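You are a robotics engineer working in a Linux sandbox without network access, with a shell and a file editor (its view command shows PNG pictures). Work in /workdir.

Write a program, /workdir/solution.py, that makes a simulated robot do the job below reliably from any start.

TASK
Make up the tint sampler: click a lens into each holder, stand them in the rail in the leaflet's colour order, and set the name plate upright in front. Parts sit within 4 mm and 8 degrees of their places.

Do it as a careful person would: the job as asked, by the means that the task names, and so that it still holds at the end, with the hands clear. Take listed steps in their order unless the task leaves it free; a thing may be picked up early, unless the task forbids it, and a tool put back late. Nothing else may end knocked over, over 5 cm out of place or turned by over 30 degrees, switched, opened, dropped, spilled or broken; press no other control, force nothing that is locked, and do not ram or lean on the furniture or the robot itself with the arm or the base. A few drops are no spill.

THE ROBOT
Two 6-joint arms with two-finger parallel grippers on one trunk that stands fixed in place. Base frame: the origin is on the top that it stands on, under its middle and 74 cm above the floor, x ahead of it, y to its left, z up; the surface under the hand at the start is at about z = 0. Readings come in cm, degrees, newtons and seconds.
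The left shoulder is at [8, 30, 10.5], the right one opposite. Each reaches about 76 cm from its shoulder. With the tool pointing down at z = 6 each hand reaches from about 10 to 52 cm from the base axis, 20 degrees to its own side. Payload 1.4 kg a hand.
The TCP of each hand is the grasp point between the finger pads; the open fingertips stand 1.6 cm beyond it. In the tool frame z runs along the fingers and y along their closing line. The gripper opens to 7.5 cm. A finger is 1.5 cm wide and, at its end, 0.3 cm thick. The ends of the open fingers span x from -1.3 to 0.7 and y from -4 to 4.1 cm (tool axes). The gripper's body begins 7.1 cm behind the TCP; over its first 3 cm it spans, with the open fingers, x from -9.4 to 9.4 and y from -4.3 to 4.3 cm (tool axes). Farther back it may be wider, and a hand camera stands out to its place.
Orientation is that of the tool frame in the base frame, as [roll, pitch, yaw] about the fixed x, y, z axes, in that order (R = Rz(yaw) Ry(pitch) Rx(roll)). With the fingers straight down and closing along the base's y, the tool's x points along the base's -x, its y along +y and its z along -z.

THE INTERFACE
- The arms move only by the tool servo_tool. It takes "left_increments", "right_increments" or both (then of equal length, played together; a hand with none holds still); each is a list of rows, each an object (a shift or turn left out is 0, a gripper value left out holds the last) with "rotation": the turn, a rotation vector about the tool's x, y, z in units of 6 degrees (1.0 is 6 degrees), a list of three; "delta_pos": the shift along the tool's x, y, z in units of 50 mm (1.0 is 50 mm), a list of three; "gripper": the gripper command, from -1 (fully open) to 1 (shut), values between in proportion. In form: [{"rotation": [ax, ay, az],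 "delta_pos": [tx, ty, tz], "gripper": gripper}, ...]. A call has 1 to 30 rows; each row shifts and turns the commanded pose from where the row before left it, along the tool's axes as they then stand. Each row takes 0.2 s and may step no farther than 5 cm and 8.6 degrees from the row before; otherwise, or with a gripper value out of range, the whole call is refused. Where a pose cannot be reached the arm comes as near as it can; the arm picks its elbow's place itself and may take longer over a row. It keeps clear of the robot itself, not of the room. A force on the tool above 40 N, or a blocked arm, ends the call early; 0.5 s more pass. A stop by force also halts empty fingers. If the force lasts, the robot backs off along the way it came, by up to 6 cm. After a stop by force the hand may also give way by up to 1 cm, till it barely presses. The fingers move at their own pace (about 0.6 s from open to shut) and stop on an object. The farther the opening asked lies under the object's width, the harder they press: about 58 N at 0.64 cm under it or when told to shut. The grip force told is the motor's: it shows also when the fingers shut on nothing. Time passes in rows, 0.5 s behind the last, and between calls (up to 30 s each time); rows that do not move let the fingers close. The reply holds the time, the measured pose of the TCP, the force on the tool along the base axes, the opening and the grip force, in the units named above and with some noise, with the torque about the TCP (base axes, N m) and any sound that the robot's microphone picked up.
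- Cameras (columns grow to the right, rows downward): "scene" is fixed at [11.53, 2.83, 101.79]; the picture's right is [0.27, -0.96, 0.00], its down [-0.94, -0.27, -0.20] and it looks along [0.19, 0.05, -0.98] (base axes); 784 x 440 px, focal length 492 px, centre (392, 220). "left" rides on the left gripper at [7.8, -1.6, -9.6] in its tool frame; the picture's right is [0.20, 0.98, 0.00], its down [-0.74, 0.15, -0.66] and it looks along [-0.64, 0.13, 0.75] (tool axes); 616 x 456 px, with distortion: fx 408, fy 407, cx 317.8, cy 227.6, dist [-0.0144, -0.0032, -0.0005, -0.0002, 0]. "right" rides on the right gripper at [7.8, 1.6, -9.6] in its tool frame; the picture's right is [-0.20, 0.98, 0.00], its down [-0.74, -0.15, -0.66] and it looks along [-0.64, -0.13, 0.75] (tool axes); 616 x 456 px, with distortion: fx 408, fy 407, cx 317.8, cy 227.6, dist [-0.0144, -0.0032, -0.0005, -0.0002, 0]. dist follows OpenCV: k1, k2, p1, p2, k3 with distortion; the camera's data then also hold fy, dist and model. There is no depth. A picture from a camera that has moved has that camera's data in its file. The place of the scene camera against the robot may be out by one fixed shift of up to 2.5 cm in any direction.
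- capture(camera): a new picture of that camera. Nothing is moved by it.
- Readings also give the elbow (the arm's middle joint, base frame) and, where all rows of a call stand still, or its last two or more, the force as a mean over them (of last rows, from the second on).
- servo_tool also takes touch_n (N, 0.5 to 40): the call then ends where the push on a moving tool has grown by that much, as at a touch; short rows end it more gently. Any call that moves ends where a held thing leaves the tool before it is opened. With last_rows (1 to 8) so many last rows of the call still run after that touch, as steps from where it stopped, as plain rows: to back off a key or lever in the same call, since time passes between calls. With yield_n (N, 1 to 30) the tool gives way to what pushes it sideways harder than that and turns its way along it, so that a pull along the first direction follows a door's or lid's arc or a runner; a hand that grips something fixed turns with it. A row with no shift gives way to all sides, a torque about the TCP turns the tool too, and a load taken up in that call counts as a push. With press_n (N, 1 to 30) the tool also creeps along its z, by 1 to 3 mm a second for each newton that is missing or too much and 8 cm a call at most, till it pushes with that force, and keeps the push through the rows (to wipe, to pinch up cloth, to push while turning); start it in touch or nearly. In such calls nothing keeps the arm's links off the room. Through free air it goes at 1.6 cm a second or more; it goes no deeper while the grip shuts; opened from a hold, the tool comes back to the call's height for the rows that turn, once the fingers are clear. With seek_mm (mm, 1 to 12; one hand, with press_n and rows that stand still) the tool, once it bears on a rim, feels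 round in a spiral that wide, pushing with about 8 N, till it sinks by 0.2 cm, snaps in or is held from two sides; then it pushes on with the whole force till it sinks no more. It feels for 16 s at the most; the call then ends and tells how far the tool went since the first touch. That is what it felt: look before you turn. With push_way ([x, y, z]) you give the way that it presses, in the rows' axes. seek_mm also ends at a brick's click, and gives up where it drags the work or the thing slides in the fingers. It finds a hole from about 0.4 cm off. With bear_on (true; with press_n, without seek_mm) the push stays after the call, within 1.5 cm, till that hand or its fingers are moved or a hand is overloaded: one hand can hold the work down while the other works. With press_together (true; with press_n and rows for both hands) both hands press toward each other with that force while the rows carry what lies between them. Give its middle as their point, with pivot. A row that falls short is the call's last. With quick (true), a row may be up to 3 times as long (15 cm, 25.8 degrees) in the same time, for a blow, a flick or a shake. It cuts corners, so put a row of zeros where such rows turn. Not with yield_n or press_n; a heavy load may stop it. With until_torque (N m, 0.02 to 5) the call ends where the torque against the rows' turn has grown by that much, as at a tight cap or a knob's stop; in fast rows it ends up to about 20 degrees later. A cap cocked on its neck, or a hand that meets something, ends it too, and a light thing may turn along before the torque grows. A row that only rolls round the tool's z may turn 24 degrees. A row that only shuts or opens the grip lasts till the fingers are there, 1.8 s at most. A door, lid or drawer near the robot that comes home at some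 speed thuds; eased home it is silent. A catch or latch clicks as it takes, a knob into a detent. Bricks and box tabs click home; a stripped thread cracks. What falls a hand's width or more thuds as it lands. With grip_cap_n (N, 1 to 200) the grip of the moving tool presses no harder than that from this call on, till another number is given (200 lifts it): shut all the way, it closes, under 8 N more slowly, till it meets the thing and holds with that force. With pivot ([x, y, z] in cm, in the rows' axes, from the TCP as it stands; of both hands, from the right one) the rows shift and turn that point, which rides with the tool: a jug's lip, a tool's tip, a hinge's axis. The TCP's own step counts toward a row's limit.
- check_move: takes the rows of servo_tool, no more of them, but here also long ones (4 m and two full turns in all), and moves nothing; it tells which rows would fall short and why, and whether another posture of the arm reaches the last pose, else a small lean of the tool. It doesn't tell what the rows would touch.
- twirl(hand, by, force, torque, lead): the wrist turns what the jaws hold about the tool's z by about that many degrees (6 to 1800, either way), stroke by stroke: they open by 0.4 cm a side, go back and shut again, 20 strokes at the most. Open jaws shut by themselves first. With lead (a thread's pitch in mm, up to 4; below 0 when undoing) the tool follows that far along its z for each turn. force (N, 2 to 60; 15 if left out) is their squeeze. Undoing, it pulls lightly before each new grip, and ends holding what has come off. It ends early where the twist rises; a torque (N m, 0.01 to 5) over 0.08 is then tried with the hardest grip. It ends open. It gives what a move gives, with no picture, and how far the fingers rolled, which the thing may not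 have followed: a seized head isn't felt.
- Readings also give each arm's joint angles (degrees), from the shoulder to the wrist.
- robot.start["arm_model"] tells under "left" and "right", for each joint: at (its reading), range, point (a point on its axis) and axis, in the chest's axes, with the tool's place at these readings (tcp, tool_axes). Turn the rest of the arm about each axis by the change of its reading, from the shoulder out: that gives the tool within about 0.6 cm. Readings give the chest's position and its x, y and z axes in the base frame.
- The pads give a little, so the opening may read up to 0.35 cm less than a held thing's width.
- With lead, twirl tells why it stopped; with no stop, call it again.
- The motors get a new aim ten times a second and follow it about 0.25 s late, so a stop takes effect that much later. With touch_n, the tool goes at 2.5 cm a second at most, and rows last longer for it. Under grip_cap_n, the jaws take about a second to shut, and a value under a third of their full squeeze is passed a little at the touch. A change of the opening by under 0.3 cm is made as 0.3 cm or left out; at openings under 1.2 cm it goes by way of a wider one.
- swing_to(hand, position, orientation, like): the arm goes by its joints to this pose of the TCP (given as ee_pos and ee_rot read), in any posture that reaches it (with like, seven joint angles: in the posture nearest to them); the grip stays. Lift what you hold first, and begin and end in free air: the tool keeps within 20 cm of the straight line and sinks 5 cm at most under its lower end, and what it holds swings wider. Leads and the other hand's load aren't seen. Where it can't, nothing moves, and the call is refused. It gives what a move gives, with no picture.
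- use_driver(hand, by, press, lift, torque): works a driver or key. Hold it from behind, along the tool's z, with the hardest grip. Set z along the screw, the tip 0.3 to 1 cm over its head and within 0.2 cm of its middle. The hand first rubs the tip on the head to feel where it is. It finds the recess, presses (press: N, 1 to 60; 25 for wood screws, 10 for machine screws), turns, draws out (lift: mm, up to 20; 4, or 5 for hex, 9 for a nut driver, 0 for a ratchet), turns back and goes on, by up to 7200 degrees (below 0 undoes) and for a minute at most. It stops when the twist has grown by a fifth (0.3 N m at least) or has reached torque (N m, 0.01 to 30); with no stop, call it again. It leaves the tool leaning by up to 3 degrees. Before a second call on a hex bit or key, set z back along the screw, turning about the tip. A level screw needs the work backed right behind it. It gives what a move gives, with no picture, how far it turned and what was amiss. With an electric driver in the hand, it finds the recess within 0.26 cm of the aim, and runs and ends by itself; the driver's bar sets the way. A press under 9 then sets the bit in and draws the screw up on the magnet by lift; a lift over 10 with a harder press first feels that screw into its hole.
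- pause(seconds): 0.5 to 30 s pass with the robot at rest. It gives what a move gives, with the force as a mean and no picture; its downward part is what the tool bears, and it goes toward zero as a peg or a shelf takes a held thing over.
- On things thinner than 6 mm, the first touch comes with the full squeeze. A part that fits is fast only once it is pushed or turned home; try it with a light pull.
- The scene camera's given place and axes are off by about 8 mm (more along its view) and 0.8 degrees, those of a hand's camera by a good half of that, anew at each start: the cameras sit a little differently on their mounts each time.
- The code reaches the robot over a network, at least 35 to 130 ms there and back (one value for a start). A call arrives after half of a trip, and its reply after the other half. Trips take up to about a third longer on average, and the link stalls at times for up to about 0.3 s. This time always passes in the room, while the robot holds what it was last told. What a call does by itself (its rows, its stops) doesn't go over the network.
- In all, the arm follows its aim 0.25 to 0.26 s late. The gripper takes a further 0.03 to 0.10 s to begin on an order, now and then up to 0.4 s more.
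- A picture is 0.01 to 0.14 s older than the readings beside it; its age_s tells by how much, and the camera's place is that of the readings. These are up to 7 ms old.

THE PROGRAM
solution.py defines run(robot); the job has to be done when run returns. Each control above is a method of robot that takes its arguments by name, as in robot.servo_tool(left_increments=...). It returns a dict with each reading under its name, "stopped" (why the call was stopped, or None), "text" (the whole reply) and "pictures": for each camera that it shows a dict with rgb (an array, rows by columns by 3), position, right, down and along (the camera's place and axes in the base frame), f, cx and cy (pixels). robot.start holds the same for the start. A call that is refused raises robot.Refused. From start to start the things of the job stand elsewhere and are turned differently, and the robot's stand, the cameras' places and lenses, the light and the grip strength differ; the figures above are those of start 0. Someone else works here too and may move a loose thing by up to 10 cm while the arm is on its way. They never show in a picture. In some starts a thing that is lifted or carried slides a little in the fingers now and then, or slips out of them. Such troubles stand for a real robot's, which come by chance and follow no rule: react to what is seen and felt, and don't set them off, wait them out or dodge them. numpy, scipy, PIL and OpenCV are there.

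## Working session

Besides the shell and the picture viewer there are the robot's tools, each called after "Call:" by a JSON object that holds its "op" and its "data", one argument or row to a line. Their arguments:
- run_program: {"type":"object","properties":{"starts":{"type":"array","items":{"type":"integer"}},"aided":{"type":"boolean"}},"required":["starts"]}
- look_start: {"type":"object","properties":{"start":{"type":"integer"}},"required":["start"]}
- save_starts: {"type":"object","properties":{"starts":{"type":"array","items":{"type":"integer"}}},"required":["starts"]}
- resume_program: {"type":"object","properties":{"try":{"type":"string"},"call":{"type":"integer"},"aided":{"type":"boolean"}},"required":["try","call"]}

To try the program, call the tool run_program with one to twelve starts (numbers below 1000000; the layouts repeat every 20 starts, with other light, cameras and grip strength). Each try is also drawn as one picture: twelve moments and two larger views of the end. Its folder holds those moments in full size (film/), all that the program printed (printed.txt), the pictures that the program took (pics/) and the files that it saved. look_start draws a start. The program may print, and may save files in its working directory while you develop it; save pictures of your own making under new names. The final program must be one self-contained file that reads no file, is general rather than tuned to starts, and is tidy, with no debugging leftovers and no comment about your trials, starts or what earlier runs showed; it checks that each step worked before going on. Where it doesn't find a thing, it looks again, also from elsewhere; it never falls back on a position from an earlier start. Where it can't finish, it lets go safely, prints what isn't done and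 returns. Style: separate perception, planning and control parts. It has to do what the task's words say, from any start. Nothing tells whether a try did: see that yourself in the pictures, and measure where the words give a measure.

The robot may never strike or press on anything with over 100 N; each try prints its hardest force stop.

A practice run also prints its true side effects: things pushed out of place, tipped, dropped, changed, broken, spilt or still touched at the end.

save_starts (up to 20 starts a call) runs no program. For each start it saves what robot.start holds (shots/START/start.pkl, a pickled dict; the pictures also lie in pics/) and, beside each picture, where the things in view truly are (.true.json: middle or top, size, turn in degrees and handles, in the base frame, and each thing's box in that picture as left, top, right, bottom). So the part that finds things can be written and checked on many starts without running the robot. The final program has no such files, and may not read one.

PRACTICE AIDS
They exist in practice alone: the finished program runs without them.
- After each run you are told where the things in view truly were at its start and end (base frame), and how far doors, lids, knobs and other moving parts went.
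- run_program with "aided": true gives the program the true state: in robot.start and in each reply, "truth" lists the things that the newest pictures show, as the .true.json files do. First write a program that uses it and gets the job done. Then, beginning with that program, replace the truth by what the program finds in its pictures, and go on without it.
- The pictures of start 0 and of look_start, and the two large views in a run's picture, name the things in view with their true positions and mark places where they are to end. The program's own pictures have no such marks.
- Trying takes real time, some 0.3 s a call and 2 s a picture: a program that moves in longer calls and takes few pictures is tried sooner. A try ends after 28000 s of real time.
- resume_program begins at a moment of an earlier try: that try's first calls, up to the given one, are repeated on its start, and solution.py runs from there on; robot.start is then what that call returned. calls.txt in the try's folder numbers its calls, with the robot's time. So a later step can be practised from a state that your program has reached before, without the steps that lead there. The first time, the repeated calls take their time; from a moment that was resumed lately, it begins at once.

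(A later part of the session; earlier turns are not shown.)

```bash
cd /workdir/dev && wc -l p*.py && cat p8_job.py
```

```text
    89 p1_geom.py
   367 p2_shapes.py
   157 p35_model.py
   248 p3_view.py
   395 p4_find.py
    58 p5_leaflet.py
   184 p65_moves.py
   131 p6_plan.py
   220 p7_control.py
   423 p8_job.py
    27 pc.py
  2299 total


# ======================================================================================
# Control: what the hands can do
# ======================================================================================

CLICK_FORCES = (13.0, 19.0, 25.0, 31.0)
SEATING_FORCES = (7.0, 10.0)
BLOCKED = 0.55
CAUGHT = 0.8


class Hands:
    """Both arms.  One works while the other waits at its side, and each step is checked."""

    def __init__(self, arms, bench):
        self.arms, self.bench = arms, bench
        self.way_out = []

    def working(self):
        return [arm for arm in self.arms if not arm.parked]

    def take_turn(self, arm):
        for other in self.working():
            if other is not arm:
                self.park(other)
        arm.parked = False

    def travel(self, arm, target, gap=None):
        self.take_turn(arm)
        gap = gap if arm.load is None else None
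        arm.follow(route_to(arm, target, self.bench.obstacles(), max(arm.gap, gap or 0.0)), gap=gap)

    def park(self, arm):
        self.travel(arm, arm.true.foot @ tool_pose((22.0, 7.0 * arm.outward, 12.0), 15.0 * arm.outward, 15.0))
        arm.parked = True

    def back_out(self, arm):
        """Leave a tight place by the way that was noted on going in."""
        while self.way_out:
            arm.slide(shifted(arm.tool(), self.way_out.pop()), free=False)

    def look(self, arm):
        sighting = self.bench.look(arm)
        if sighting is None:
            raise Trouble(f'the {arm.side} camera does not show what was expected')
        if arm.load is not None and not self.is_holding(arm):
            raise Trouble(f'the {self.bench.held.name} has slipped out')
        return sighting

    def confirm(self, arm, thing):
        """Look, and make sure that the thing is still about where it was."""
        before = thing.middle()
        sighting = self.look(arm)
        if not thing.is_confirmed():
            thing.lost = True
            raise Trouble(f'the {thing.name} is not where it was')
        if np.linalg.norm(thing.middle() - before) > 0.6:
            raise Trouble(f'the {thing.name} has been moved')
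        return sighting

    def is_holding(self, arm):
        least, most = HOLDS[type(self.bench.held)].held_gaps
        return least < arm.gap < most

    def home_in(self, arm, target, thing=None, tolerance=FINE):
        """Bring the tool to a target that is worked out anew after each look."""
        for _ in range(4):
            arm.settle(target(), tolerance)
            self.confirm(arm, thing) if thing else self.look(arm)
            miss = np.abs(step_between(arm.tool(), target()) / tolerance).max()
            if miss < 1.4:
                return
        if miss > 2.5:
            raise Trouble(f'the {arm.side} arm does not come to rest in its place')

    def take_hold(self, thing, move):
        arm, grip = move.arm, move.grip
        self.travel(arm, hover_over(thing.frame @ move.spin) @ grip, HOLDS[type(thing)].open_gap)
        self.confirm(arm, thing)
        self.way_out = [HOVER * thing.frame[:3, 2]]
        arm.slide(thing.frame @ move.spin @ pose(place=Z * 0.1) @ grip)
        self.home_in(arm, lambda: thing.frame @ move.spin @ grip, thing, GRIPPING)
        arm.set_gap(0.0)
        least, most = HOLDS[type(thing)].held_gaps
        if not least < arm.gap < most:
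            arm.set_gap(HOLDS[type(thing)].open_gap)
            raise Trouble(f'the fingers have missed the {thing.name}')
        held = inverse(arm.tool()) @ thing.frame @ move.spin
        arm.load = Body(thing.shape, nudged(inverse(grip), step_between(inverse(grip), held) * [1, 0, 1, 0, 1, 0]))
        self.bench.held, thing.placed = thing, False

    def pick_up(self, thing, move):
        if thing is not self.bench.held:
            self.take_hold(thing, move)
            self.back_out(move.arm)

    def carry_over(self, arm, goal):
        self.travel(arm, hover_over(goal) @ inverse(arm.load.frame))

    def lowered(self, arm, goal, level):
        """The tool's pose that has the load over the goal, and the lower of load and fingers at this level."""
        tool = goal @ inverse(arm.load.frame)
        lowest = carry(tool, np.r_[hand_points(arm.gap), load_points(arm.load)])[:, 2].min()
        return shifted(tool, Z * (level - lowest))

    def let_go(self, arm):
        thing = self.bench.held
        thing.frame = arm.tool() @ arm.load.frame
        arm.load = self.bench.held = None
        arm.set_gap(HOLDS[type(thing)].release_gap)
        return thing

    def set_down(self, arm, goal):
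        """Lay the load on a free part of the board."""
        self.carry_over(arm, goal)
        self.look(arm)
        if distance_to(carry(goal, arm.load.shape.probes[:, 1]), self.bench.bodies()) < 0.3:
            raise Trouble('the free place on the board is taken')
        self.way_out = [HOVER * Z]
        arm.slide(self.lowered(arm, goal, BOARD_TOP + 0.05))
        thing = self.let_go(arm)
        thing.frame = flat_pose(*thing.frame[:2, 3], goal[2, 3], yaw_of(thing.frame))
        self.back_out(arm)
        self.confirm(arm, thing)

    def lay_in(self, arm, holder, goal):
        """Let the held lens drop into the mouth of the holder's ring."""
        def over_ring(height):
            return self.lowered(arm, holder.frame @ spin, BOARD_TOP + HOLDER_THICKNESS + height)

        spin = inverse(holder.frame) @ goal
        self.carry_over(arm, goal)
        self.confirm(arm, holder)
        self.way_out = [2.0 * Z]
        arm.slide(over_ring(0.2))
        self.home_in(arm, lambda: over_ring(0.12), holder)
        self.bench.fill(holder, self.let_go(arm))
        self.back_out(arm)

    def check_lens(self, arm, holder):
        if not shows_lens(tint_of(self.confirm(arm, holder), holder), holder.lens):
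            self.bench.empty(holder)
            raise Trouble('the lens is not in its holder')

    def click(self, arm, holder, touch):
        """Press on the middle of the lens, harder by steps, till it snaps in."""
        self.travel(arm, shifted(holder.frame @ touch, 2.0 * Z), 0.0)
        self.check_lens(arm, holder)
        self.way_out = [2.5 * Z]
        arm.slide(shifted(holder.frame @ touch, 0.35 * Z))
        self.home_in(arm, lambda: shifted(holder.frame @ touch, 0.3 * Z), holder, FAIR)
        arm.heard = ''
        for force in CLICK_FORCES:
            arm.press(holder.frame @ touch, carry(inverse(touch), Z * LENS_TOP), -Z * force)
            if 'snap' in arm.heard:
                holder.clicked = True
                break
        self.back_out(arm)
        self.check_lens(arm, holder)
        if not holder.clicked:
            raise Trouble('the lens has not clicked')

    def insert(self, arm, goal):
        """Slide the load down its slot, and let go once it is felt to be home."""
        def tool_at(offset):
            return self.bench.stand.frame @ in_stand @ pose(place=offset) @ way.lean @ inverse(arm.load.frame)

        way, in_stand = INSERTIONS[type(self.bench.held)], inverse(self.bench.stand.frame) @ goal
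        self.carry_over(arm, goal)
        self.look(arm)
        for offset in way.approach:
            arm.slide(tool_at(offset))
            self.way_out = [(HOVER - offset[2]) * goal[:3, 2]]
        self.home_in(arm, lambda: tool_at(way.entry))
        arm.slide(tool_at(way.inside), pace=0.3, free=False)
        if np.linalg.norm((arm.tool() - tool_at(way.inside))[:3, 3]) < BLOCKED:
            arm.slide(tool_at(way.bottom), pace=0.3, free=False)
            if self.push(arm, self.bench.stand.frame @ in_stand) < CAUGHT:
                return self.leave_in_slot(arm)
        arm.slide(tool_at(way.entry), pace=0.3, free=False)
        raise Trouble(f'the {self.bench.held.name} does not go into its slot')

    def push(self, arm, goal):
        """Push the load down its slot, and tell how far it stays short of the bottom."""
        down = goal[:3, :3] @ INSERTIONS[type(self.bench.held)].down
        for force in SEATING_FORCES:
            short = arm.press(goal @ inverse(arm.load.frame), arm.load.frame[:3, 3], force * down)
            if short < SEATED[0]:
                break
        return short

    def leave_in_slot(self, arm):
        """Let go and draw back.  The thing counts as lost until it is seen in its slot."""
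        thing = self.let_go(arm)
        thing.lost = True
        self.way_out = [HOVER * self.bench.goal_of(thing)[:3, 2]]
        self.back_out(arm)
        self.look(arm)
        if not self.bench.is_home(thing):
            raise Trouble(f'the {thing.name} is not seen to be home')

    def push_home(self, thing, move):
        """Take hold of a thing that stands in its slot, and push it down."""
        self.take_hold(thing, move)
        self.push(move.arm, move.goal)
        self.leave_in_slot(move.arm)

    def is_caught(self, arm):
        """Whether the load is so far down its slot that pulling it back could drag the stand along."""
        goal = self.bench.goal_of(self.bench.held)
        return goal is not None and np.linalg.norm((arm.tool() @ arm.load.frame - goal)[:3, 3]) < CAUGHT

    def recover(self):
        """After a trouble, take note of a load that has gone, and get clear."""
        for arm, _ in itertools.product(self.working(), range(2)):
            with contextlib.suppress(Trouble):
                arm.send([], 2)
                if arm.load is not None and not self.is_holding(arm):
                    thing = self.bench.held
                    thing.frame, thing.lost = arm.tool() @ arm.load.frame, True
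                    arm.load = self.bench.held = None
                elif arm.load is not None and self.is_caught(arm):
                    self.leave_in_slot(arm)
                self.back_out(arm)


# ======================================================================================
# The job
# ======================================================================================

MOST_TROUBLES = 8
ROUNDS = 3

# Places to look at on an arm's own side: x, y outward, and how far the hand is swung outward.
SURVEY = ((-14.5, 9, -15), (-14.5, 22, 15), (-14.5, 33, 30), (-1.5, 31, 0), (-14.5, 0, 0))
WIDER_SURVEY = ((-17, 28, -30), (-17, 17, 40), (-17, 6, 30), (-14, 37, -40), (-1.5, 31, -35), (-9, 14, 0),
                (-9, 25, -40), (-1.5, 36, 35), (-17, -4, -20), (-17, 22, -50))
# Poses of the tool for reading the leaflet and for inspecting the rail: x, y outward, yaw outward and pitch.
READING = ((-6, 3, -10, 58), (-8, 9, -5, 35), (-6, 3, -10, 45), (-8, 3, 15, 40), (-8, 9, -40, 40))
INSPECTING = ((-7, 14, -5, 35), (-7, 4, -15, 35))


class Job:
    def __init__(self, robot):
        self.arms = [Arm(robot, 'right'), Arm(robot, 'left')]
        self.bench = Bench()
        self.planner = Planner(self.arms, self.bench)
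        self.hands = Hands(self.arms, self.bench)

    def carry_out(self):
        for arm in self.arms:
            self.get_bearings(arm)
            self.look_round([(arm, spot) for spot in SURVEY], lambda: False)
        for _ in range(ROUNDS):
            self.look_round(itertools.product(self.working_first(), WIDER_SURVEY),
                            lambda: not any(map(self.bench.missing, (Lens, Holder, Plate))))
            for step, thing in iter(self.next_step, None):
                thing.troubles += not self.attempt(step, thing)
            self.attempt(self.inspect)
            if not self.left_undone():
                return

    def attempt(self, step, *arguments):
        try:
            step(*arguments)
            return True
        except Trouble as trouble:
            print(f'Trouble: {trouble}.')
            self.hands.recover()
            return False

    def working_first(self):
        return sorted(self.arms, key=lambda arm: arm.parked)

    def get_bearings(self, arm):
        """Find the arm's camera on its hand, then the stand, first roughly and then exactly."""
        self.hands.take_turn(arm)
        has_camera, sightings = arm.find_own_camera(), []
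        for x, y, yaw in ((27.0, 27.0, 0.0), (25.0, 14.0, -15.0)):
            arm.slide(tool_pose((x, y * arm.outward, 13.0), yaw * arm.outward), pace=2.0, gap=0.0)
            has_camera = has_camera or arm.find_own_camera()
            sightings.append(Sighting(arm.view(), arm.true.camera()))
        arm.true.refer_to(rough_stand_pose(sightings))
        for y, swing in ((17, 0), (17, 25), (17, -25), (10, 0), (24, 0), (12, 30), (22, -30)):
            tool = viewpoint(arm, np.array([-8.0, y * arm.outward, 1.0]), self.bench.bodies(), swing)
            if tool is not None and self.attempt(self.hands.travel, arm, tool):
                if has_camera and self.bench.first_look(arm):
                    return
        raise Trouble(f'the {arm.side} camera does not find the stand')

    def look_round(self, spots, is_done):
        for arm, (x, y, swing) in spots:
            if is_done():
                break
            place = np.array([x, y * arm.outward, BOARD_TOP])
            tool = viewpoint(arm, place, self.bench.obstacles(), swing * arm.outward)
            if tool is not None and self.attempt(self.hands.travel, arm, tool, 0.0):
                self.bench.look(arm)

    def face_forward(self, poses):
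        """Bring each arm in turn to those of the poses that it can reach."""
        for arm, (x, y, yaw, pitch) in itertools.product(self.working_first(), poses):
            tool = tool_pose((x, y * arm.outward, 13.0), yaw * arm.outward, pitch)
            if posture_for(arm, tool)[1] < np.inf and self.attempt(self.hands.travel, arm, tool, 0.0):
                yield arm

    def read_leaflet(self, _):
        """Give each lens that is known its slot."""
        lenses = self.bench.all(Lens) + [holder.lens for holder in self.bench.all(Holder) if holder.lens]
        for arm in self.face_forward(READING):
            printed = leaflet_tints(Sighting(arm.view(), arm.true.camera()))
            slots = None if printed is None else slots_by_colour([lens.tint for lens in lenses], printed)
            if slots is not None:
                for lens, slot in zip(lenses, slots):
                    lens.slot = slot
                return
        for lens in lenses:
            lens.troubles += MOST_TROUBLES // 2 * (lens.slot is None)
        raise Trouble('the colour order cannot be read from the leaflet')

    def inspect(self):
        for arm in self.face_forward(INSPECTING):
            self.bench.look(arm)

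    def next_step(self):
        """The next step and the thing that it is for, in the order of the task; None if there is no more."""
        bench, held = self.bench, self.bench.held
        things = [thing for thing in bench.things if thing.troubles < MOST_TROUBLES]
        if held is not None and held not in things:
            return (self.put_aside, held) if held.troubles < 2 * MOST_TROUBLES else None
        lenses = [thing for thing in things if isinstance(thing, Lens)]
        holders = [thing for thing in things if isinstance(thing, Holder)]
        empty = [holder for holder in holders if holder.lens is None and not holder.lost]
        if isinstance(held, Lens) and empty:
            return self.fill_step(lenses, empty)
        if isinstance(held, (Holder, Plate)):
            return self.place, held
        for step, waiting in ((self.find_again, [thing for thing in things if thing.lost]),
                              (self.put_aside, [held] * (held is not None)),
                              (self.read_leaflet, [lens for lens in lenses if lens.slot is None]),
                              (self.click, [holder for holder in holders if holder.lens and not holder.clicked])):
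            if waiting:
                return step, waiting[0]
        if lenses and empty:
            return self.fill_step(lenses, empty)
        for kind in (Holder, Plate):
            waiting = [thing for thing in things if isinstance(thing, kind)
                       and bench.goal_of(thing) is not None and not bench.is_home(thing)]
            if waiting:
                return self.place, min(waiting, key=lambda thing: self.planner.move(thing, bench.goal_of(thing)).cost)
        return None

    def fill_step(self, lenses, holders):
        lens, holder = self.planner.next_pair([lens for lens in lenses if lens.slot is not None], holders)
        return lambda lens: self.fill(holder, lens), lens

    def fill(self, holder, lens):
        move = self.fetch(lens, holder.frame @ LENS_DROP)
        if move is not None:
            self.hands.lay_in(move.arm, holder, move.goal)

    def click(self, holder):
        self.hands.click(*self.planner.press(holder))

    def place(self, thing):
        goal = self.bench.goal_of(thing)
        if thing.placed:
            return self.hands.push_home(thing, self.planner.direct_move(thing, goal))
        move = self.fetch(thing, goal)
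        if move is not None:
            self.hands.insert(move.arm, move.goal)

    def fetch(self, thing, goal):
        """Pick a thing up for the move to its goal; where there is none, lay it down in a handier place instead."""
        move, is_last = self.planner.next_move(thing, goal)
        self.hands.pick_up(thing, move)
        if is_last:
            return move
        thing.troubles += 1
        self.hands.set_down(move.arm, move.goal)
        return None

    def put_aside(self, thing):
        move = self.planner.move_aside(thing)
        self.hands.set_down(move.arm, move.goal)

    def find_again(self, thing):
        """Look round where the thing was last, then at the stand, then over all the board."""
        place = thing.middle()
        arms = sorted(self.arms, key=lambda arm: bearing(arm, place)[1] + 15 * arm.parked)
        near = [(arms[0], (place[0], place[1] * arms[0].outward, swing)) for swing in (0, 40, -40)]
        farther = sorted(itertools.product(arms, SURVEY + WIDER_SURVEY), key=lambda spot: (
            spot[0] is not arms[0], np.hypot(spot[1][0] - place[0], spot[1][1] * spot[0].outward - place[1])))
        self.look_round(near, lambda: not thing.lost)
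        if thing.lost and self.bench.goal_of(thing) is not None:
            self.inspect()
        self.look_round(farther, lambda: not thing.lost)
        if thing.lost:
            thing.troubles += MOST_TROUBLES // 2
            raise Trouble(f'the {thing.name} is not to be found')

    def leave(self):
        """Put down what is still held, and take the hands away."""
        if self.bench.held is not None:
            self.attempt(self.put_aside, self.bench.held)
        for arm in self.hands.working():
            self.attempt(self.hands.park, arm)

    def left_undone(self):
        holders, is_home = self.bench.all(Holder), self.bench.is_home
        counts = (('lenses are not clicked in', SLOTS - sum(holder.clicked for holder in holders)),
                  ('holders are not in the rail', SLOTS - sum(map(is_home, holders))),
                  ('name plate is not in its place', 1 - sum(map(is_home, self.bench.all(Plate)))))
        return [f'{count} {what}' for what, count in counts if count]


def run(robot):
    job = Job(robot)
    job.attempt(job.carry_out)
    job.leave()
    undone = job.left_undone()
    print('Not done: ' + '; '.join(undone) + '.' if undone else 'The tint sampler is made up.')
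```

```bash
cd /workdir/dev && cat p7_control.py p65_moves.py
```

```text
# ======================================================================================
# Control: moving an arm
# ======================================================================================

WIDEST_GAP = 7.5
PAD_GIVE = 0.05
ROWS_A_CALL = 30
FINE = (0.05, 0.05, 0.05, 0.7, 0.7, 0.7)
FAIR = (0.12, 0.12, 0.12, 1.2, 1.2, 1.2)
GRIPPING = (0.1, 0.1, 0.06, 1.0, 1.0, 1.2)
JOINT_STIFFNESS = np.array([1.4, 1.4, 1.4, 0.175, 0.175, 0.175])  # N m a degree


class Trouble(Exception):
    """A step could not be done."""


def read_pose(reply, side):
    return pose(Rotation.from_euler('xyz', reply[side + '_ee_rot'], degrees=True).as_matrix(), reply[side + '_ee_pos'])


def rows_between(first, second, longest=4.8, widest=8.2):
    """Rows of the servo tool that lead from one commanded pose to another."""
    step = step_between(first, second)
    count = int(max(1, np.ceil(np.linalg.norm(step[:3]) / longest), np.ceil(np.linalg.norm(step[3:]) / widest)))
    return [{'delta_pos': (turn(step[3:] * i / count).T @ step[:3] / count / 5).tolist(),
             'rotation': (step[3:] / count / 6).tolist()} for i in range(count)]


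class Friction:
    """How far each joint trails its command, and what kick frees it for a small step."""

    WIDTH = np.array([0.42, 1.08, 1.0, 0.68, 0.65, 0.58])
    LATE_ROWS = np.array([0.0, 0.0, 0.0, 1.2, 1.2, 1.2])
    SCATTER = 0.1
    KICK_YIELD = np.array([0.3, 0.35, 0.55, 0.4, 0.3, 0.35])
    LARGEST_KICK = 0.5

    def __init__(self):
        self.values = np.c_[np.zeros(6), self.WIDTH]
        self.covariance = np.tile(np.diag([0.2, 0.12]) ** 2, (6, 1, 1))
        self.breakaway = np.tile([0.2, 0.6, 0.4, 0.3, 0.55, 0.3], (2, 1)).T

    def lead(self, way):
        return self.values[:, 0] + self.values[:, 1] * way

    def kick(self, change):
        """The lead that, kept up for one row, moves each joint by this much."""
        way = np.sign(change)
        return self.lead(way) + way * self.breakaway[range(6), (way > 0).astype(int)] + change / self.KICK_YIELD

    def doubt(self, degrees):
        self.covariance += np.diag([degrees, degrees / 2]) ** 2

    def learn_lead(self, way, lead):
        self.doubt(0.05)
        for j in np.flatnonzero(way):
            slope = np.array([1.0, way[j]])
            spread = self.covariance[j] @ slope
            gain = spread / (slope @ spread + 0.18 ** 2)
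            self.values[j] += gain * np.clip(lead[j] - slope @ self.values[j], -0.6, 0.6)
            self.covariance[j] -= np.outer(gain, spread)

    def learn_kick(self, asked, moved):
        for j in np.flatnonzero(asked):
            way = np.sign(asked[j])
            lacking = np.clip(way * (asked[j] - moved[j]) / self.KICK_YIELD[j], -0.6, 0.6)
            self.breakaway[j, int(way > 0)] += 0.45 * lacking
        self.breakaway = np.clip(self.breakaway, -0.3, 1.5)


class Arm:
    """One arm.  Its targets are true poses of the tool."""

    def __init__(self, robot, side):
        self.robot, self.side = robot, side
        self.outward = 1 if side == 'left' else -1
        self.chain = Chain(robot.start, side)
        self.command = read_pose(robot.start, side)
        self.true = TrueArm(self.chain, inverse(self.command) @ stated_camera_pose(robot.start['pictures'][side]))
        self.friction = Friction()
        self.aim = self.chain.home
        self.load = None
        self.parked = True
        self.heard = ''
        self.note(robot.start)

    def note(self, reply):
        coarse = np.array(reply[self.side + '_joint angles'])[self.chain.moving]
        fine = solve_joints(self.chain.tool_and_slopes, read_pose(reply, self.side), coarse)
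        self.true.follow(coarse if fine is None else fine)
        self.gap = reply[self.side + '_finger_gap']
        self.force = np.array(reply.get(self.side + '_mean force', reply[self.side + '_force']))
        self.heard += str(reply.get('heard', ''))

    def tool(self):
        return self.true.tool()

    def send(self, aims, rest=0, gap=None):
        """Command joint angles, a row each, then rest for some rows."""
        rows = []
        for aim in aims:
            command = self.chain.forward(aim)[0]
            rows += rows_between(self.command, command)
            self.command, self.aim = command, aim
        rows += [{} for _ in range(rest)]
        if gap is not None:
            rows[0]['gripper'] = float(np.clip(1 - 2 * gap / WIDEST_GAP, -1, 1))
        for first in range(0, len(rows), ROWS_A_CALL):
            try:
                reply = self.robot.servo_tool(**{self.side + '_increments': rows[first:first + ROWS_A_CALL]})
            except self.robot.Refused as refusal:
                raise Trouble(f'a move of the {self.side} arm was refused: {refusal}') from refusal
            self.note(reply)
            if reply['stopped'] or 'out of reach' in reply['text']:
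                self.aim, self.command = self.true.joints, read_pose(reply, self.side)
                self.friction.doubt(0.7)
                raise Trouble(f"the {self.side} arm stopped: {reply['stopped'] or 'it fell short'}")

    def relax(self):
        """Give the command under which friction holds each joint best where it is."""
        self.send([self.true.joints + self.friction.lead(0)])

    def set_gap(self, gap):
        self.relax()
        self.send([], 3, gap)

    def follow(self, route, rest=2, gap=None, free=True):
        """Go through joint angles, a row each, leading every joint by its friction and its lateness."""
        route = [self.true.joints] + list(route)
        ways = np.clip(np.diff(route, axis=0) / 0.03, -1, 1)
        aims = np.array([self.true.motor_angles(joints) + self.friction.lead(way)
                         for joints, way in zip(route, np.r_[ways[:1], ways])])
        rows = np.arange(len(aims))
        aims = np.array([np.interp(rows + late, rows, aim) for aim, late in zip(aims.T, Friction.LATE_ROWS)]).T
        self.send(aims, rest, gap)
        if free and rest:
            moving = np.abs(route[-1] - route[max(0, len(route) - 5)]) > 0.8
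            self.friction.learn_lead(np.trunc(ways[-1]) * moving, self.aim - self.true.joints)

    def joints_for(self, tool, guess):
        joints = solve_joints(self.true.tool_and_slopes, tool, guess)
        if joints is None or self.chain.margin(joints) < 1.0:
            raise Trouble(f'the {self.side} arm cannot reach {tool[:3, 3].round(1)}')
        return joints

    def slide(self, target, pace=0.5, gap=None, free=True):
        """Go straight to the target, by so many cm a row."""
        start, route = self.tool(), [self.true.joints]
        step = step_between(start, target)
        count = int(max(1, np.ceil(np.linalg.norm(step[:3]) / pace), np.ceil(np.linalg.norm(step[3:]) / pace / 2.5)))
        for i in range(count):
            route.append(self.joints_for(nudged(start, step * (i + 1) / count), route[-1]))
        self.follow(route[1:], 2, gap, free)

    def settle(self, target, tolerance=FINE, tries=12):
        """Nudge single joints till the tool is within the tolerance, given along and about its axes."""
        tolerance = np.array(tolerance)
        for attempt in range(tries + 1):
            tool, slopes = self.true.tool_and_slopes(self.true.joints)
            error = step_between(tool, target) / tolerance
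            if np.abs(error).max() <= 1 or attempt == tries:
                return np.abs(error).max()
            before = self.true.joints
            change = self.true.motor_angles(before + best_nudge(slopes / tolerance[:, None], error)) - before
            kicked = np.abs(change) < Friction.LARGEST_KICK
            way = np.sign(change) * ~kicked
            last = before + change * ~kicked + self.friction.lead(way)
            self.send([np.where(kicked, before + self.friction.kick(change), last), last], int(way.any()))
            self.friction.learn_lead(way, self.aim - self.true.joints)
            self.friction.learn_kick(change * kicked, self.true.joints - before)

    def press(self, target, point, force):
        """Aim at the target, and beyond it by what makes this point of the tool push with the force.

        Returns how far the point stays short of its place, with the arm's bending allowed for.
        """
        joints = self.joints_for(target, self.true.joints)
        tool, axes, points = self.chain.forward(joints)
        own_force = tool[:3, :3] @ target[:3, :3].T @ force
        torques = (axes * np.cross(carry(tool, point) - points, own_force)).sum(1) / 100
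        yields = torques / JOINT_STIFFNESS
        aim = joints + yields + self.friction.lead(np.clip(yields / 0.5, -1, 1))
        self.send([(self.aim + aim) / 2, aim], 2)
        bent = self.true.tool_and_slopes(self.true.joints - TrueArm.GIVE * torques)[0]
        return (carry(target, point) - carry(bent, point)) @ unit(force)

    def picture(self):
        return self.robot.capture(camera=self.side)['pictures'][self.side]

    def view(self):
        view = View(self.picture())
        block_fingers(view, self.true.mount, self.gap)
        return view

    def find_own_camera(self):
        """Measure the camera's place on the hand by the fingers.  False if they do not show clearly."""
        pictures = []
        for gap, squeeze in ((WIDEST_GAP, 0.0), (0.0, PAD_GIVE)):
            self.set_gap(gap)
            pictures.append((self.picture(), self.gap - squeeze))
        mount, support = fit_mount(pictures, self.true.mount)
        if support > 0.75:
            self.true.mount = mount
        return support > 0.75


def best_nudge(slopes, error):
    """The turn of some joints that should leave the least error, given that each one slips a little."""
    best = (np.inf, None)
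    for chosen in itertools.product((False, True), repeat=6):
        if any(chosen):
            used = slopes[:, chosen]
            change = np.zeros(6)
            change[list(chosen)] = np.linalg.lstsq(used, error, rcond=None)[0]
            cost = np.sum((error - slopes @ change) ** 2) + Friction.SCATTER ** 2 * np.sum(used ** 2)
            best = min(best, (cost, change), key=lambda option: option[0])
    return best[1]


# ======================================================================================
# Planning: grips, and who takes what where
# ======================================================================================

Hold = namedtuple('Hold', 'open_gap held_gaps release_gap')
HOLDS = {Lens: Hold(6.0, (3.6, 4.3), 5.2), Holder: Hold(3.2, (1.0, 1.55), 2.6), Plate: Hold(3.0, (0.08, 0.45), 1.6)}

# A move takes a thing, seen as turned by the spin, with the grip (the tool's pose in the thing's frame) to the goal.
Move = namedtuple('Move', 'cost arm spin grip goal')
NO_MOVE = Move(np.inf, None, None, None, None)

PITCH_COSTS = {0: 0.0, -10: 0.3, 10: 0.4, 20: 1.5, -20: 2.5, 30: 4.0}
HOVER = 3.0
LENS_DROP = pose(place=(0.0, 0.0, HOLDER_THICKNESS + 0.51))
LENS_TOP = HOLDER_THICKNESS + 0.2
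HANDLE_GRIP = 4.2 - HANDLE_END

# How a thing goes into its slot, in its own axes: its lean, the way down, and the offsets that it passes through.
# A holder leans so that the end of its handle runs down the back wall.
Insertion = namedtuple('Insertion', 'lean down approach entry inside bottom')
FOOT_TO_WALL = pose(place=-X * HANDLE_END) @ pose(turn(-Y * 1.2)) @ pose(place=X * HANDLE_END)
INSERTIONS = {
    Holder: Insertion(FOOT_TO_WALL, -X, [(3.6, 0, 1.8), (3.5, 0, 0.3)], (3.4, 0, 0.2), (1.9, 0, 0.0), (0.0, 0, -0.12)),
    Plate: Insertion(np.eye(4), -Z, [(0, 0, 1.4)], (0, 0, 1.3), (0, 0, 0.3), (0, 0, 0.0))}


def pinch(place, depth, pitch, yaw=0.0):
    """The tool's pose with the middle of its pads at this place, and its fingertips so far below."""
    pad = carry(tool_pose((0, 0, 0), 0.0, pitch), polygon(PAD_OUTLINE, 0.02, closed=False)[0])
    level = pad[:, 2].min() + depth
    below = pad[pad[:, 2] <= level, 0]
    return flat_pose(*place, yaw) @ tool_pose((-(below.min() + below.max()) / 2, 0.0, -level), 0.0, pitch)


def grips_for(thing):
    """The ways to take a thing, each with its cost."""
    if isinstance(thing, Lens):
        depth = min(0.43, thing.frame[2, 3] - BOARD_TOP)
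        return [(cost * 0.43 / depth, pinch((0, 0, 0), depth, pitch)) for pitch, cost in PITCH_COSTS.items()]
    if isinstance(thing, Holder):
        return [(cost + yaw / 180, pinch((HANDLE_GRIP, 0, HANDLE_TOP), 0.62, pitch, yaw))
                for pitch, cost in PITCH_COSTS.items() for yaw in (0, 180)]
    return [(cost / 2 + abs(along) / 4, pinch((along, 0, PLATE_HEIGHT), 1.6, pitch))
            for pitch, cost in PITCH_COSTS.items() for along in (0.0, -2.0, 2.0, -4.0, 4.0)]


def hover_over(frame):
    return frame @ pose(place=Z * HOVER)


def stations_at(frame):
    """The outermost poses that a thing has on its way to this place."""
    is_in_rail = frame[2, 0] > 0.5
    return [frame, hover_over(frame)] + [frame @ pose(place=INSERTIONS[Holder].approach[0])] * int(is_in_rail)


class Planner:
    def __init__(self, arms, bench):
        self.arms, self.bench = arms, bench
        self.strains = {}
        self.chance = np.random.default_rng(0)

    def whim(self, thing):
        """A chance cost, so that a thing that has given trouble is tried in other ways."""
        return self.chance.uniform(0.0, 0.7 * thing.troubles)

    def strain(self, arm, tool):
        key = (arm.side, *np.round(tool[:3] * [10, 10, 10, 1]).ravel())
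        if key not in self.strains:
            self.strains[key] = posture_for(arm, tool)[1]
        return self.strains[key]

    def effort(self, arm, frame, grip, gap, others):
        """The strain of gripping so at this place and over it; infinite if the fingers have no room."""
        strain = 0.0
        for station in stations_at(frame):
            if strain < np.inf:
                strain += self.strain(arm, station @ grip)
        if strain < np.inf and clearance(carry(frame @ grip, hand_points(gap + 0.4)), others) < -0.05:
            return np.inf
        return strain

    def easiest_spin(self, arm, kind, frame, grip, gap, others):
        """The least effort over the turns that leave a thing the same, and that turn."""
        if kind is Lens:
            ahead = bearing(arm, frame[:3, 3])[0] - yaw_of(frame)
            spins = [(abs(extra) / 100, ahead + extra) for extra in (0, 30, -30, 60, -60, 90, -90)]
        else:
            spins = [(0.0, 0.0), (3.0, 180.0)] if kind is Plate else [(0.0, 0.0)]
        best = (np.inf, None)
        for cost, yaw in spins:
            if cost < best[0]:
                spin = flat_pose(0, 0, 0, yaw)
                cost += self.effort(arm, frame @ spin, grip, gap, others)
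                best = min(best, (cost, spin), key=lambda option: option[0])
        return best

    def move(self, thing, goal, start=None):
        """The easiest way to bring a thing, from where it is or from this start, to the goal in one grip."""
        start = thing.frame if start is None else start
        kind, hold = type(thing), HOLDS[type(thing)]
        others = [body for body in self.bench.bodies() if body is not thing]
        best = NO_MOVE
        if thing is self.bench.held and start is thing.frame:
            arm = next(arm for arm in self.arms if arm.load is not None)
            putting, turned = self.easiest_spin(arm, kind, goal, inverse(arm.load.frame), hold.release_gap, others)
            return Move(putting, arm, None, None, goal @ turned) if putting < np.inf else best
        for arm, (cost, grip) in itertools.product(self.arms, grips_for(thing)):
            distances = [bearing(arm, frame[:3, 3])[1] for frame in (start, goal)]
            cost += sum(distances) / 200 + self.whim(thing)
            if cost < best.cost and distances[0] < 60:
                taking, spin = self.easiest_spin(arm, kind, start, grip, hold.open_gap, others)
                if cost + taking < best.cost:
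                    putting, turned = self.easiest_spin(arm, kind, goal, grip, hold.release_gap, others)
                    if cost + taking + putting < best.cost:
                        best = Move(cost + taking + putting, arm, spin, grip, goal @ turned)
        return best

    def free_places(self, thing):
        """Poses in which a thing can lie on the board well clear of all else, the nearest first."""
        others = [body for body in self.bench.bodies() if body is not thing]
        outline = thing.shape.probes[:, 1]
        yaws = (0, 75, -75, 105, -105) if isinstance(thing, Holder) else (0,)
        middle = pose(place=-thing.shape.probes[:, 0].mean(0) * [1, 1, 0])
        places = [flat_pose(x, y, thing.heights[-1], yaw) @ middle
                  for x in (-11.0, -14.0, -17.0) for y in np.arange(-32.0, 33.0, 4.0) for yaw in yaws]
        for frame in sorted(places, key=lambda frame: np.linalg.norm((frame - thing.frame)[:2, 3])):
            points = carry(frame, outline)
            if points[:, 0].min() > -BOARD_HALF[0] - STAND_BEHIND_BOARD_MIDDLE and distance_to(points, others) > 0.8:
                yield frame

    def next_move(self, thing, goal):
        """The move to the goal, or else to a free place from which there is one; and whether it is the last."""
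        direct = self.move(thing, goal)
        best = (direct.cost, direct)
        if not isinstance(thing, Plate):
            for frame in self.free_places(thing):
                if best[0] < 9.0:
                    break
                onward = self.move(thing, goal, frame)
                first = self.move(thing, frame) if onward.cost + 5 < best[0] else NO_MOVE
                best = min(best, (5 + first.cost + onward.cost, first), key=lambda option: option[0])
        if best[0] == np.inf:
            raise Trouble(f'no arm can bring the {thing.name} to its place')
        return best[1], best[1] is direct

    def direct_move(self, thing, goal):
        move = self.move(thing, goal)
        if move is NO_MOVE:
            raise Trouble(f'no arm can reach the {thing.name}')
        return move

    def move_aside(self, thing):
        for frame in self.free_places(thing):
            move = self.move(thing, frame)
            if move is not NO_MOVE:
                return move
        raise Trouble(f'there is no free place for the {thing.name}')

    def next_pair(self, lenses, holders):
        """The held or else the easiest lens and its holder, when all are paired so that they are easy to bring."""
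        costs = np.array([[min(20.0, self.move(lens, holder.frame @ LENS_DROP).cost)
                           + min(8.0, self.move(holder, self.bench.stand.frame @ slot_place(lens.slot)).cost)
                           for holder in holders] for lens in lenses])
        costs -= 100 * np.array([[lens is self.bench.held] for lens in lenses])
        i, j = min(zip(*linear_sum_assignment(costs)), key=lambda pair: costs[pair])
        return lenses[i], holders[j]

    def press(self, holder):
        """The arm to press on the middle of the holder's lens, the holder, and the tool's pose on it."""
        options = []
        for arm, (pitch, cost) in itertools.product(self.arms, PITCH_COSTS.items()):
            grip = pinch((0, 0, 0), 0.02, pitch)
            others = [body for body in self.bench.bodies() if body is not holder]
            top = holder.frame @ pose(place=Z * LENS_TOP)
            effort, spin = self.easiest_spin(arm, Lens, top, grip, 0.0, others)
            if effort < np.inf:
                cost += effort + bearing(arm, top[:3, 3])[1] / 100 + 1.0 * arm.parked + self.whim(holder)
                options.append((cost, arm, holder, pose(place=Z * LENS_TOP) @ spin @ grip))
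        if not options:
            raise Trouble('no arm can press on the lens')
        return min(options, key=lambda option: option[0])[1:]
```

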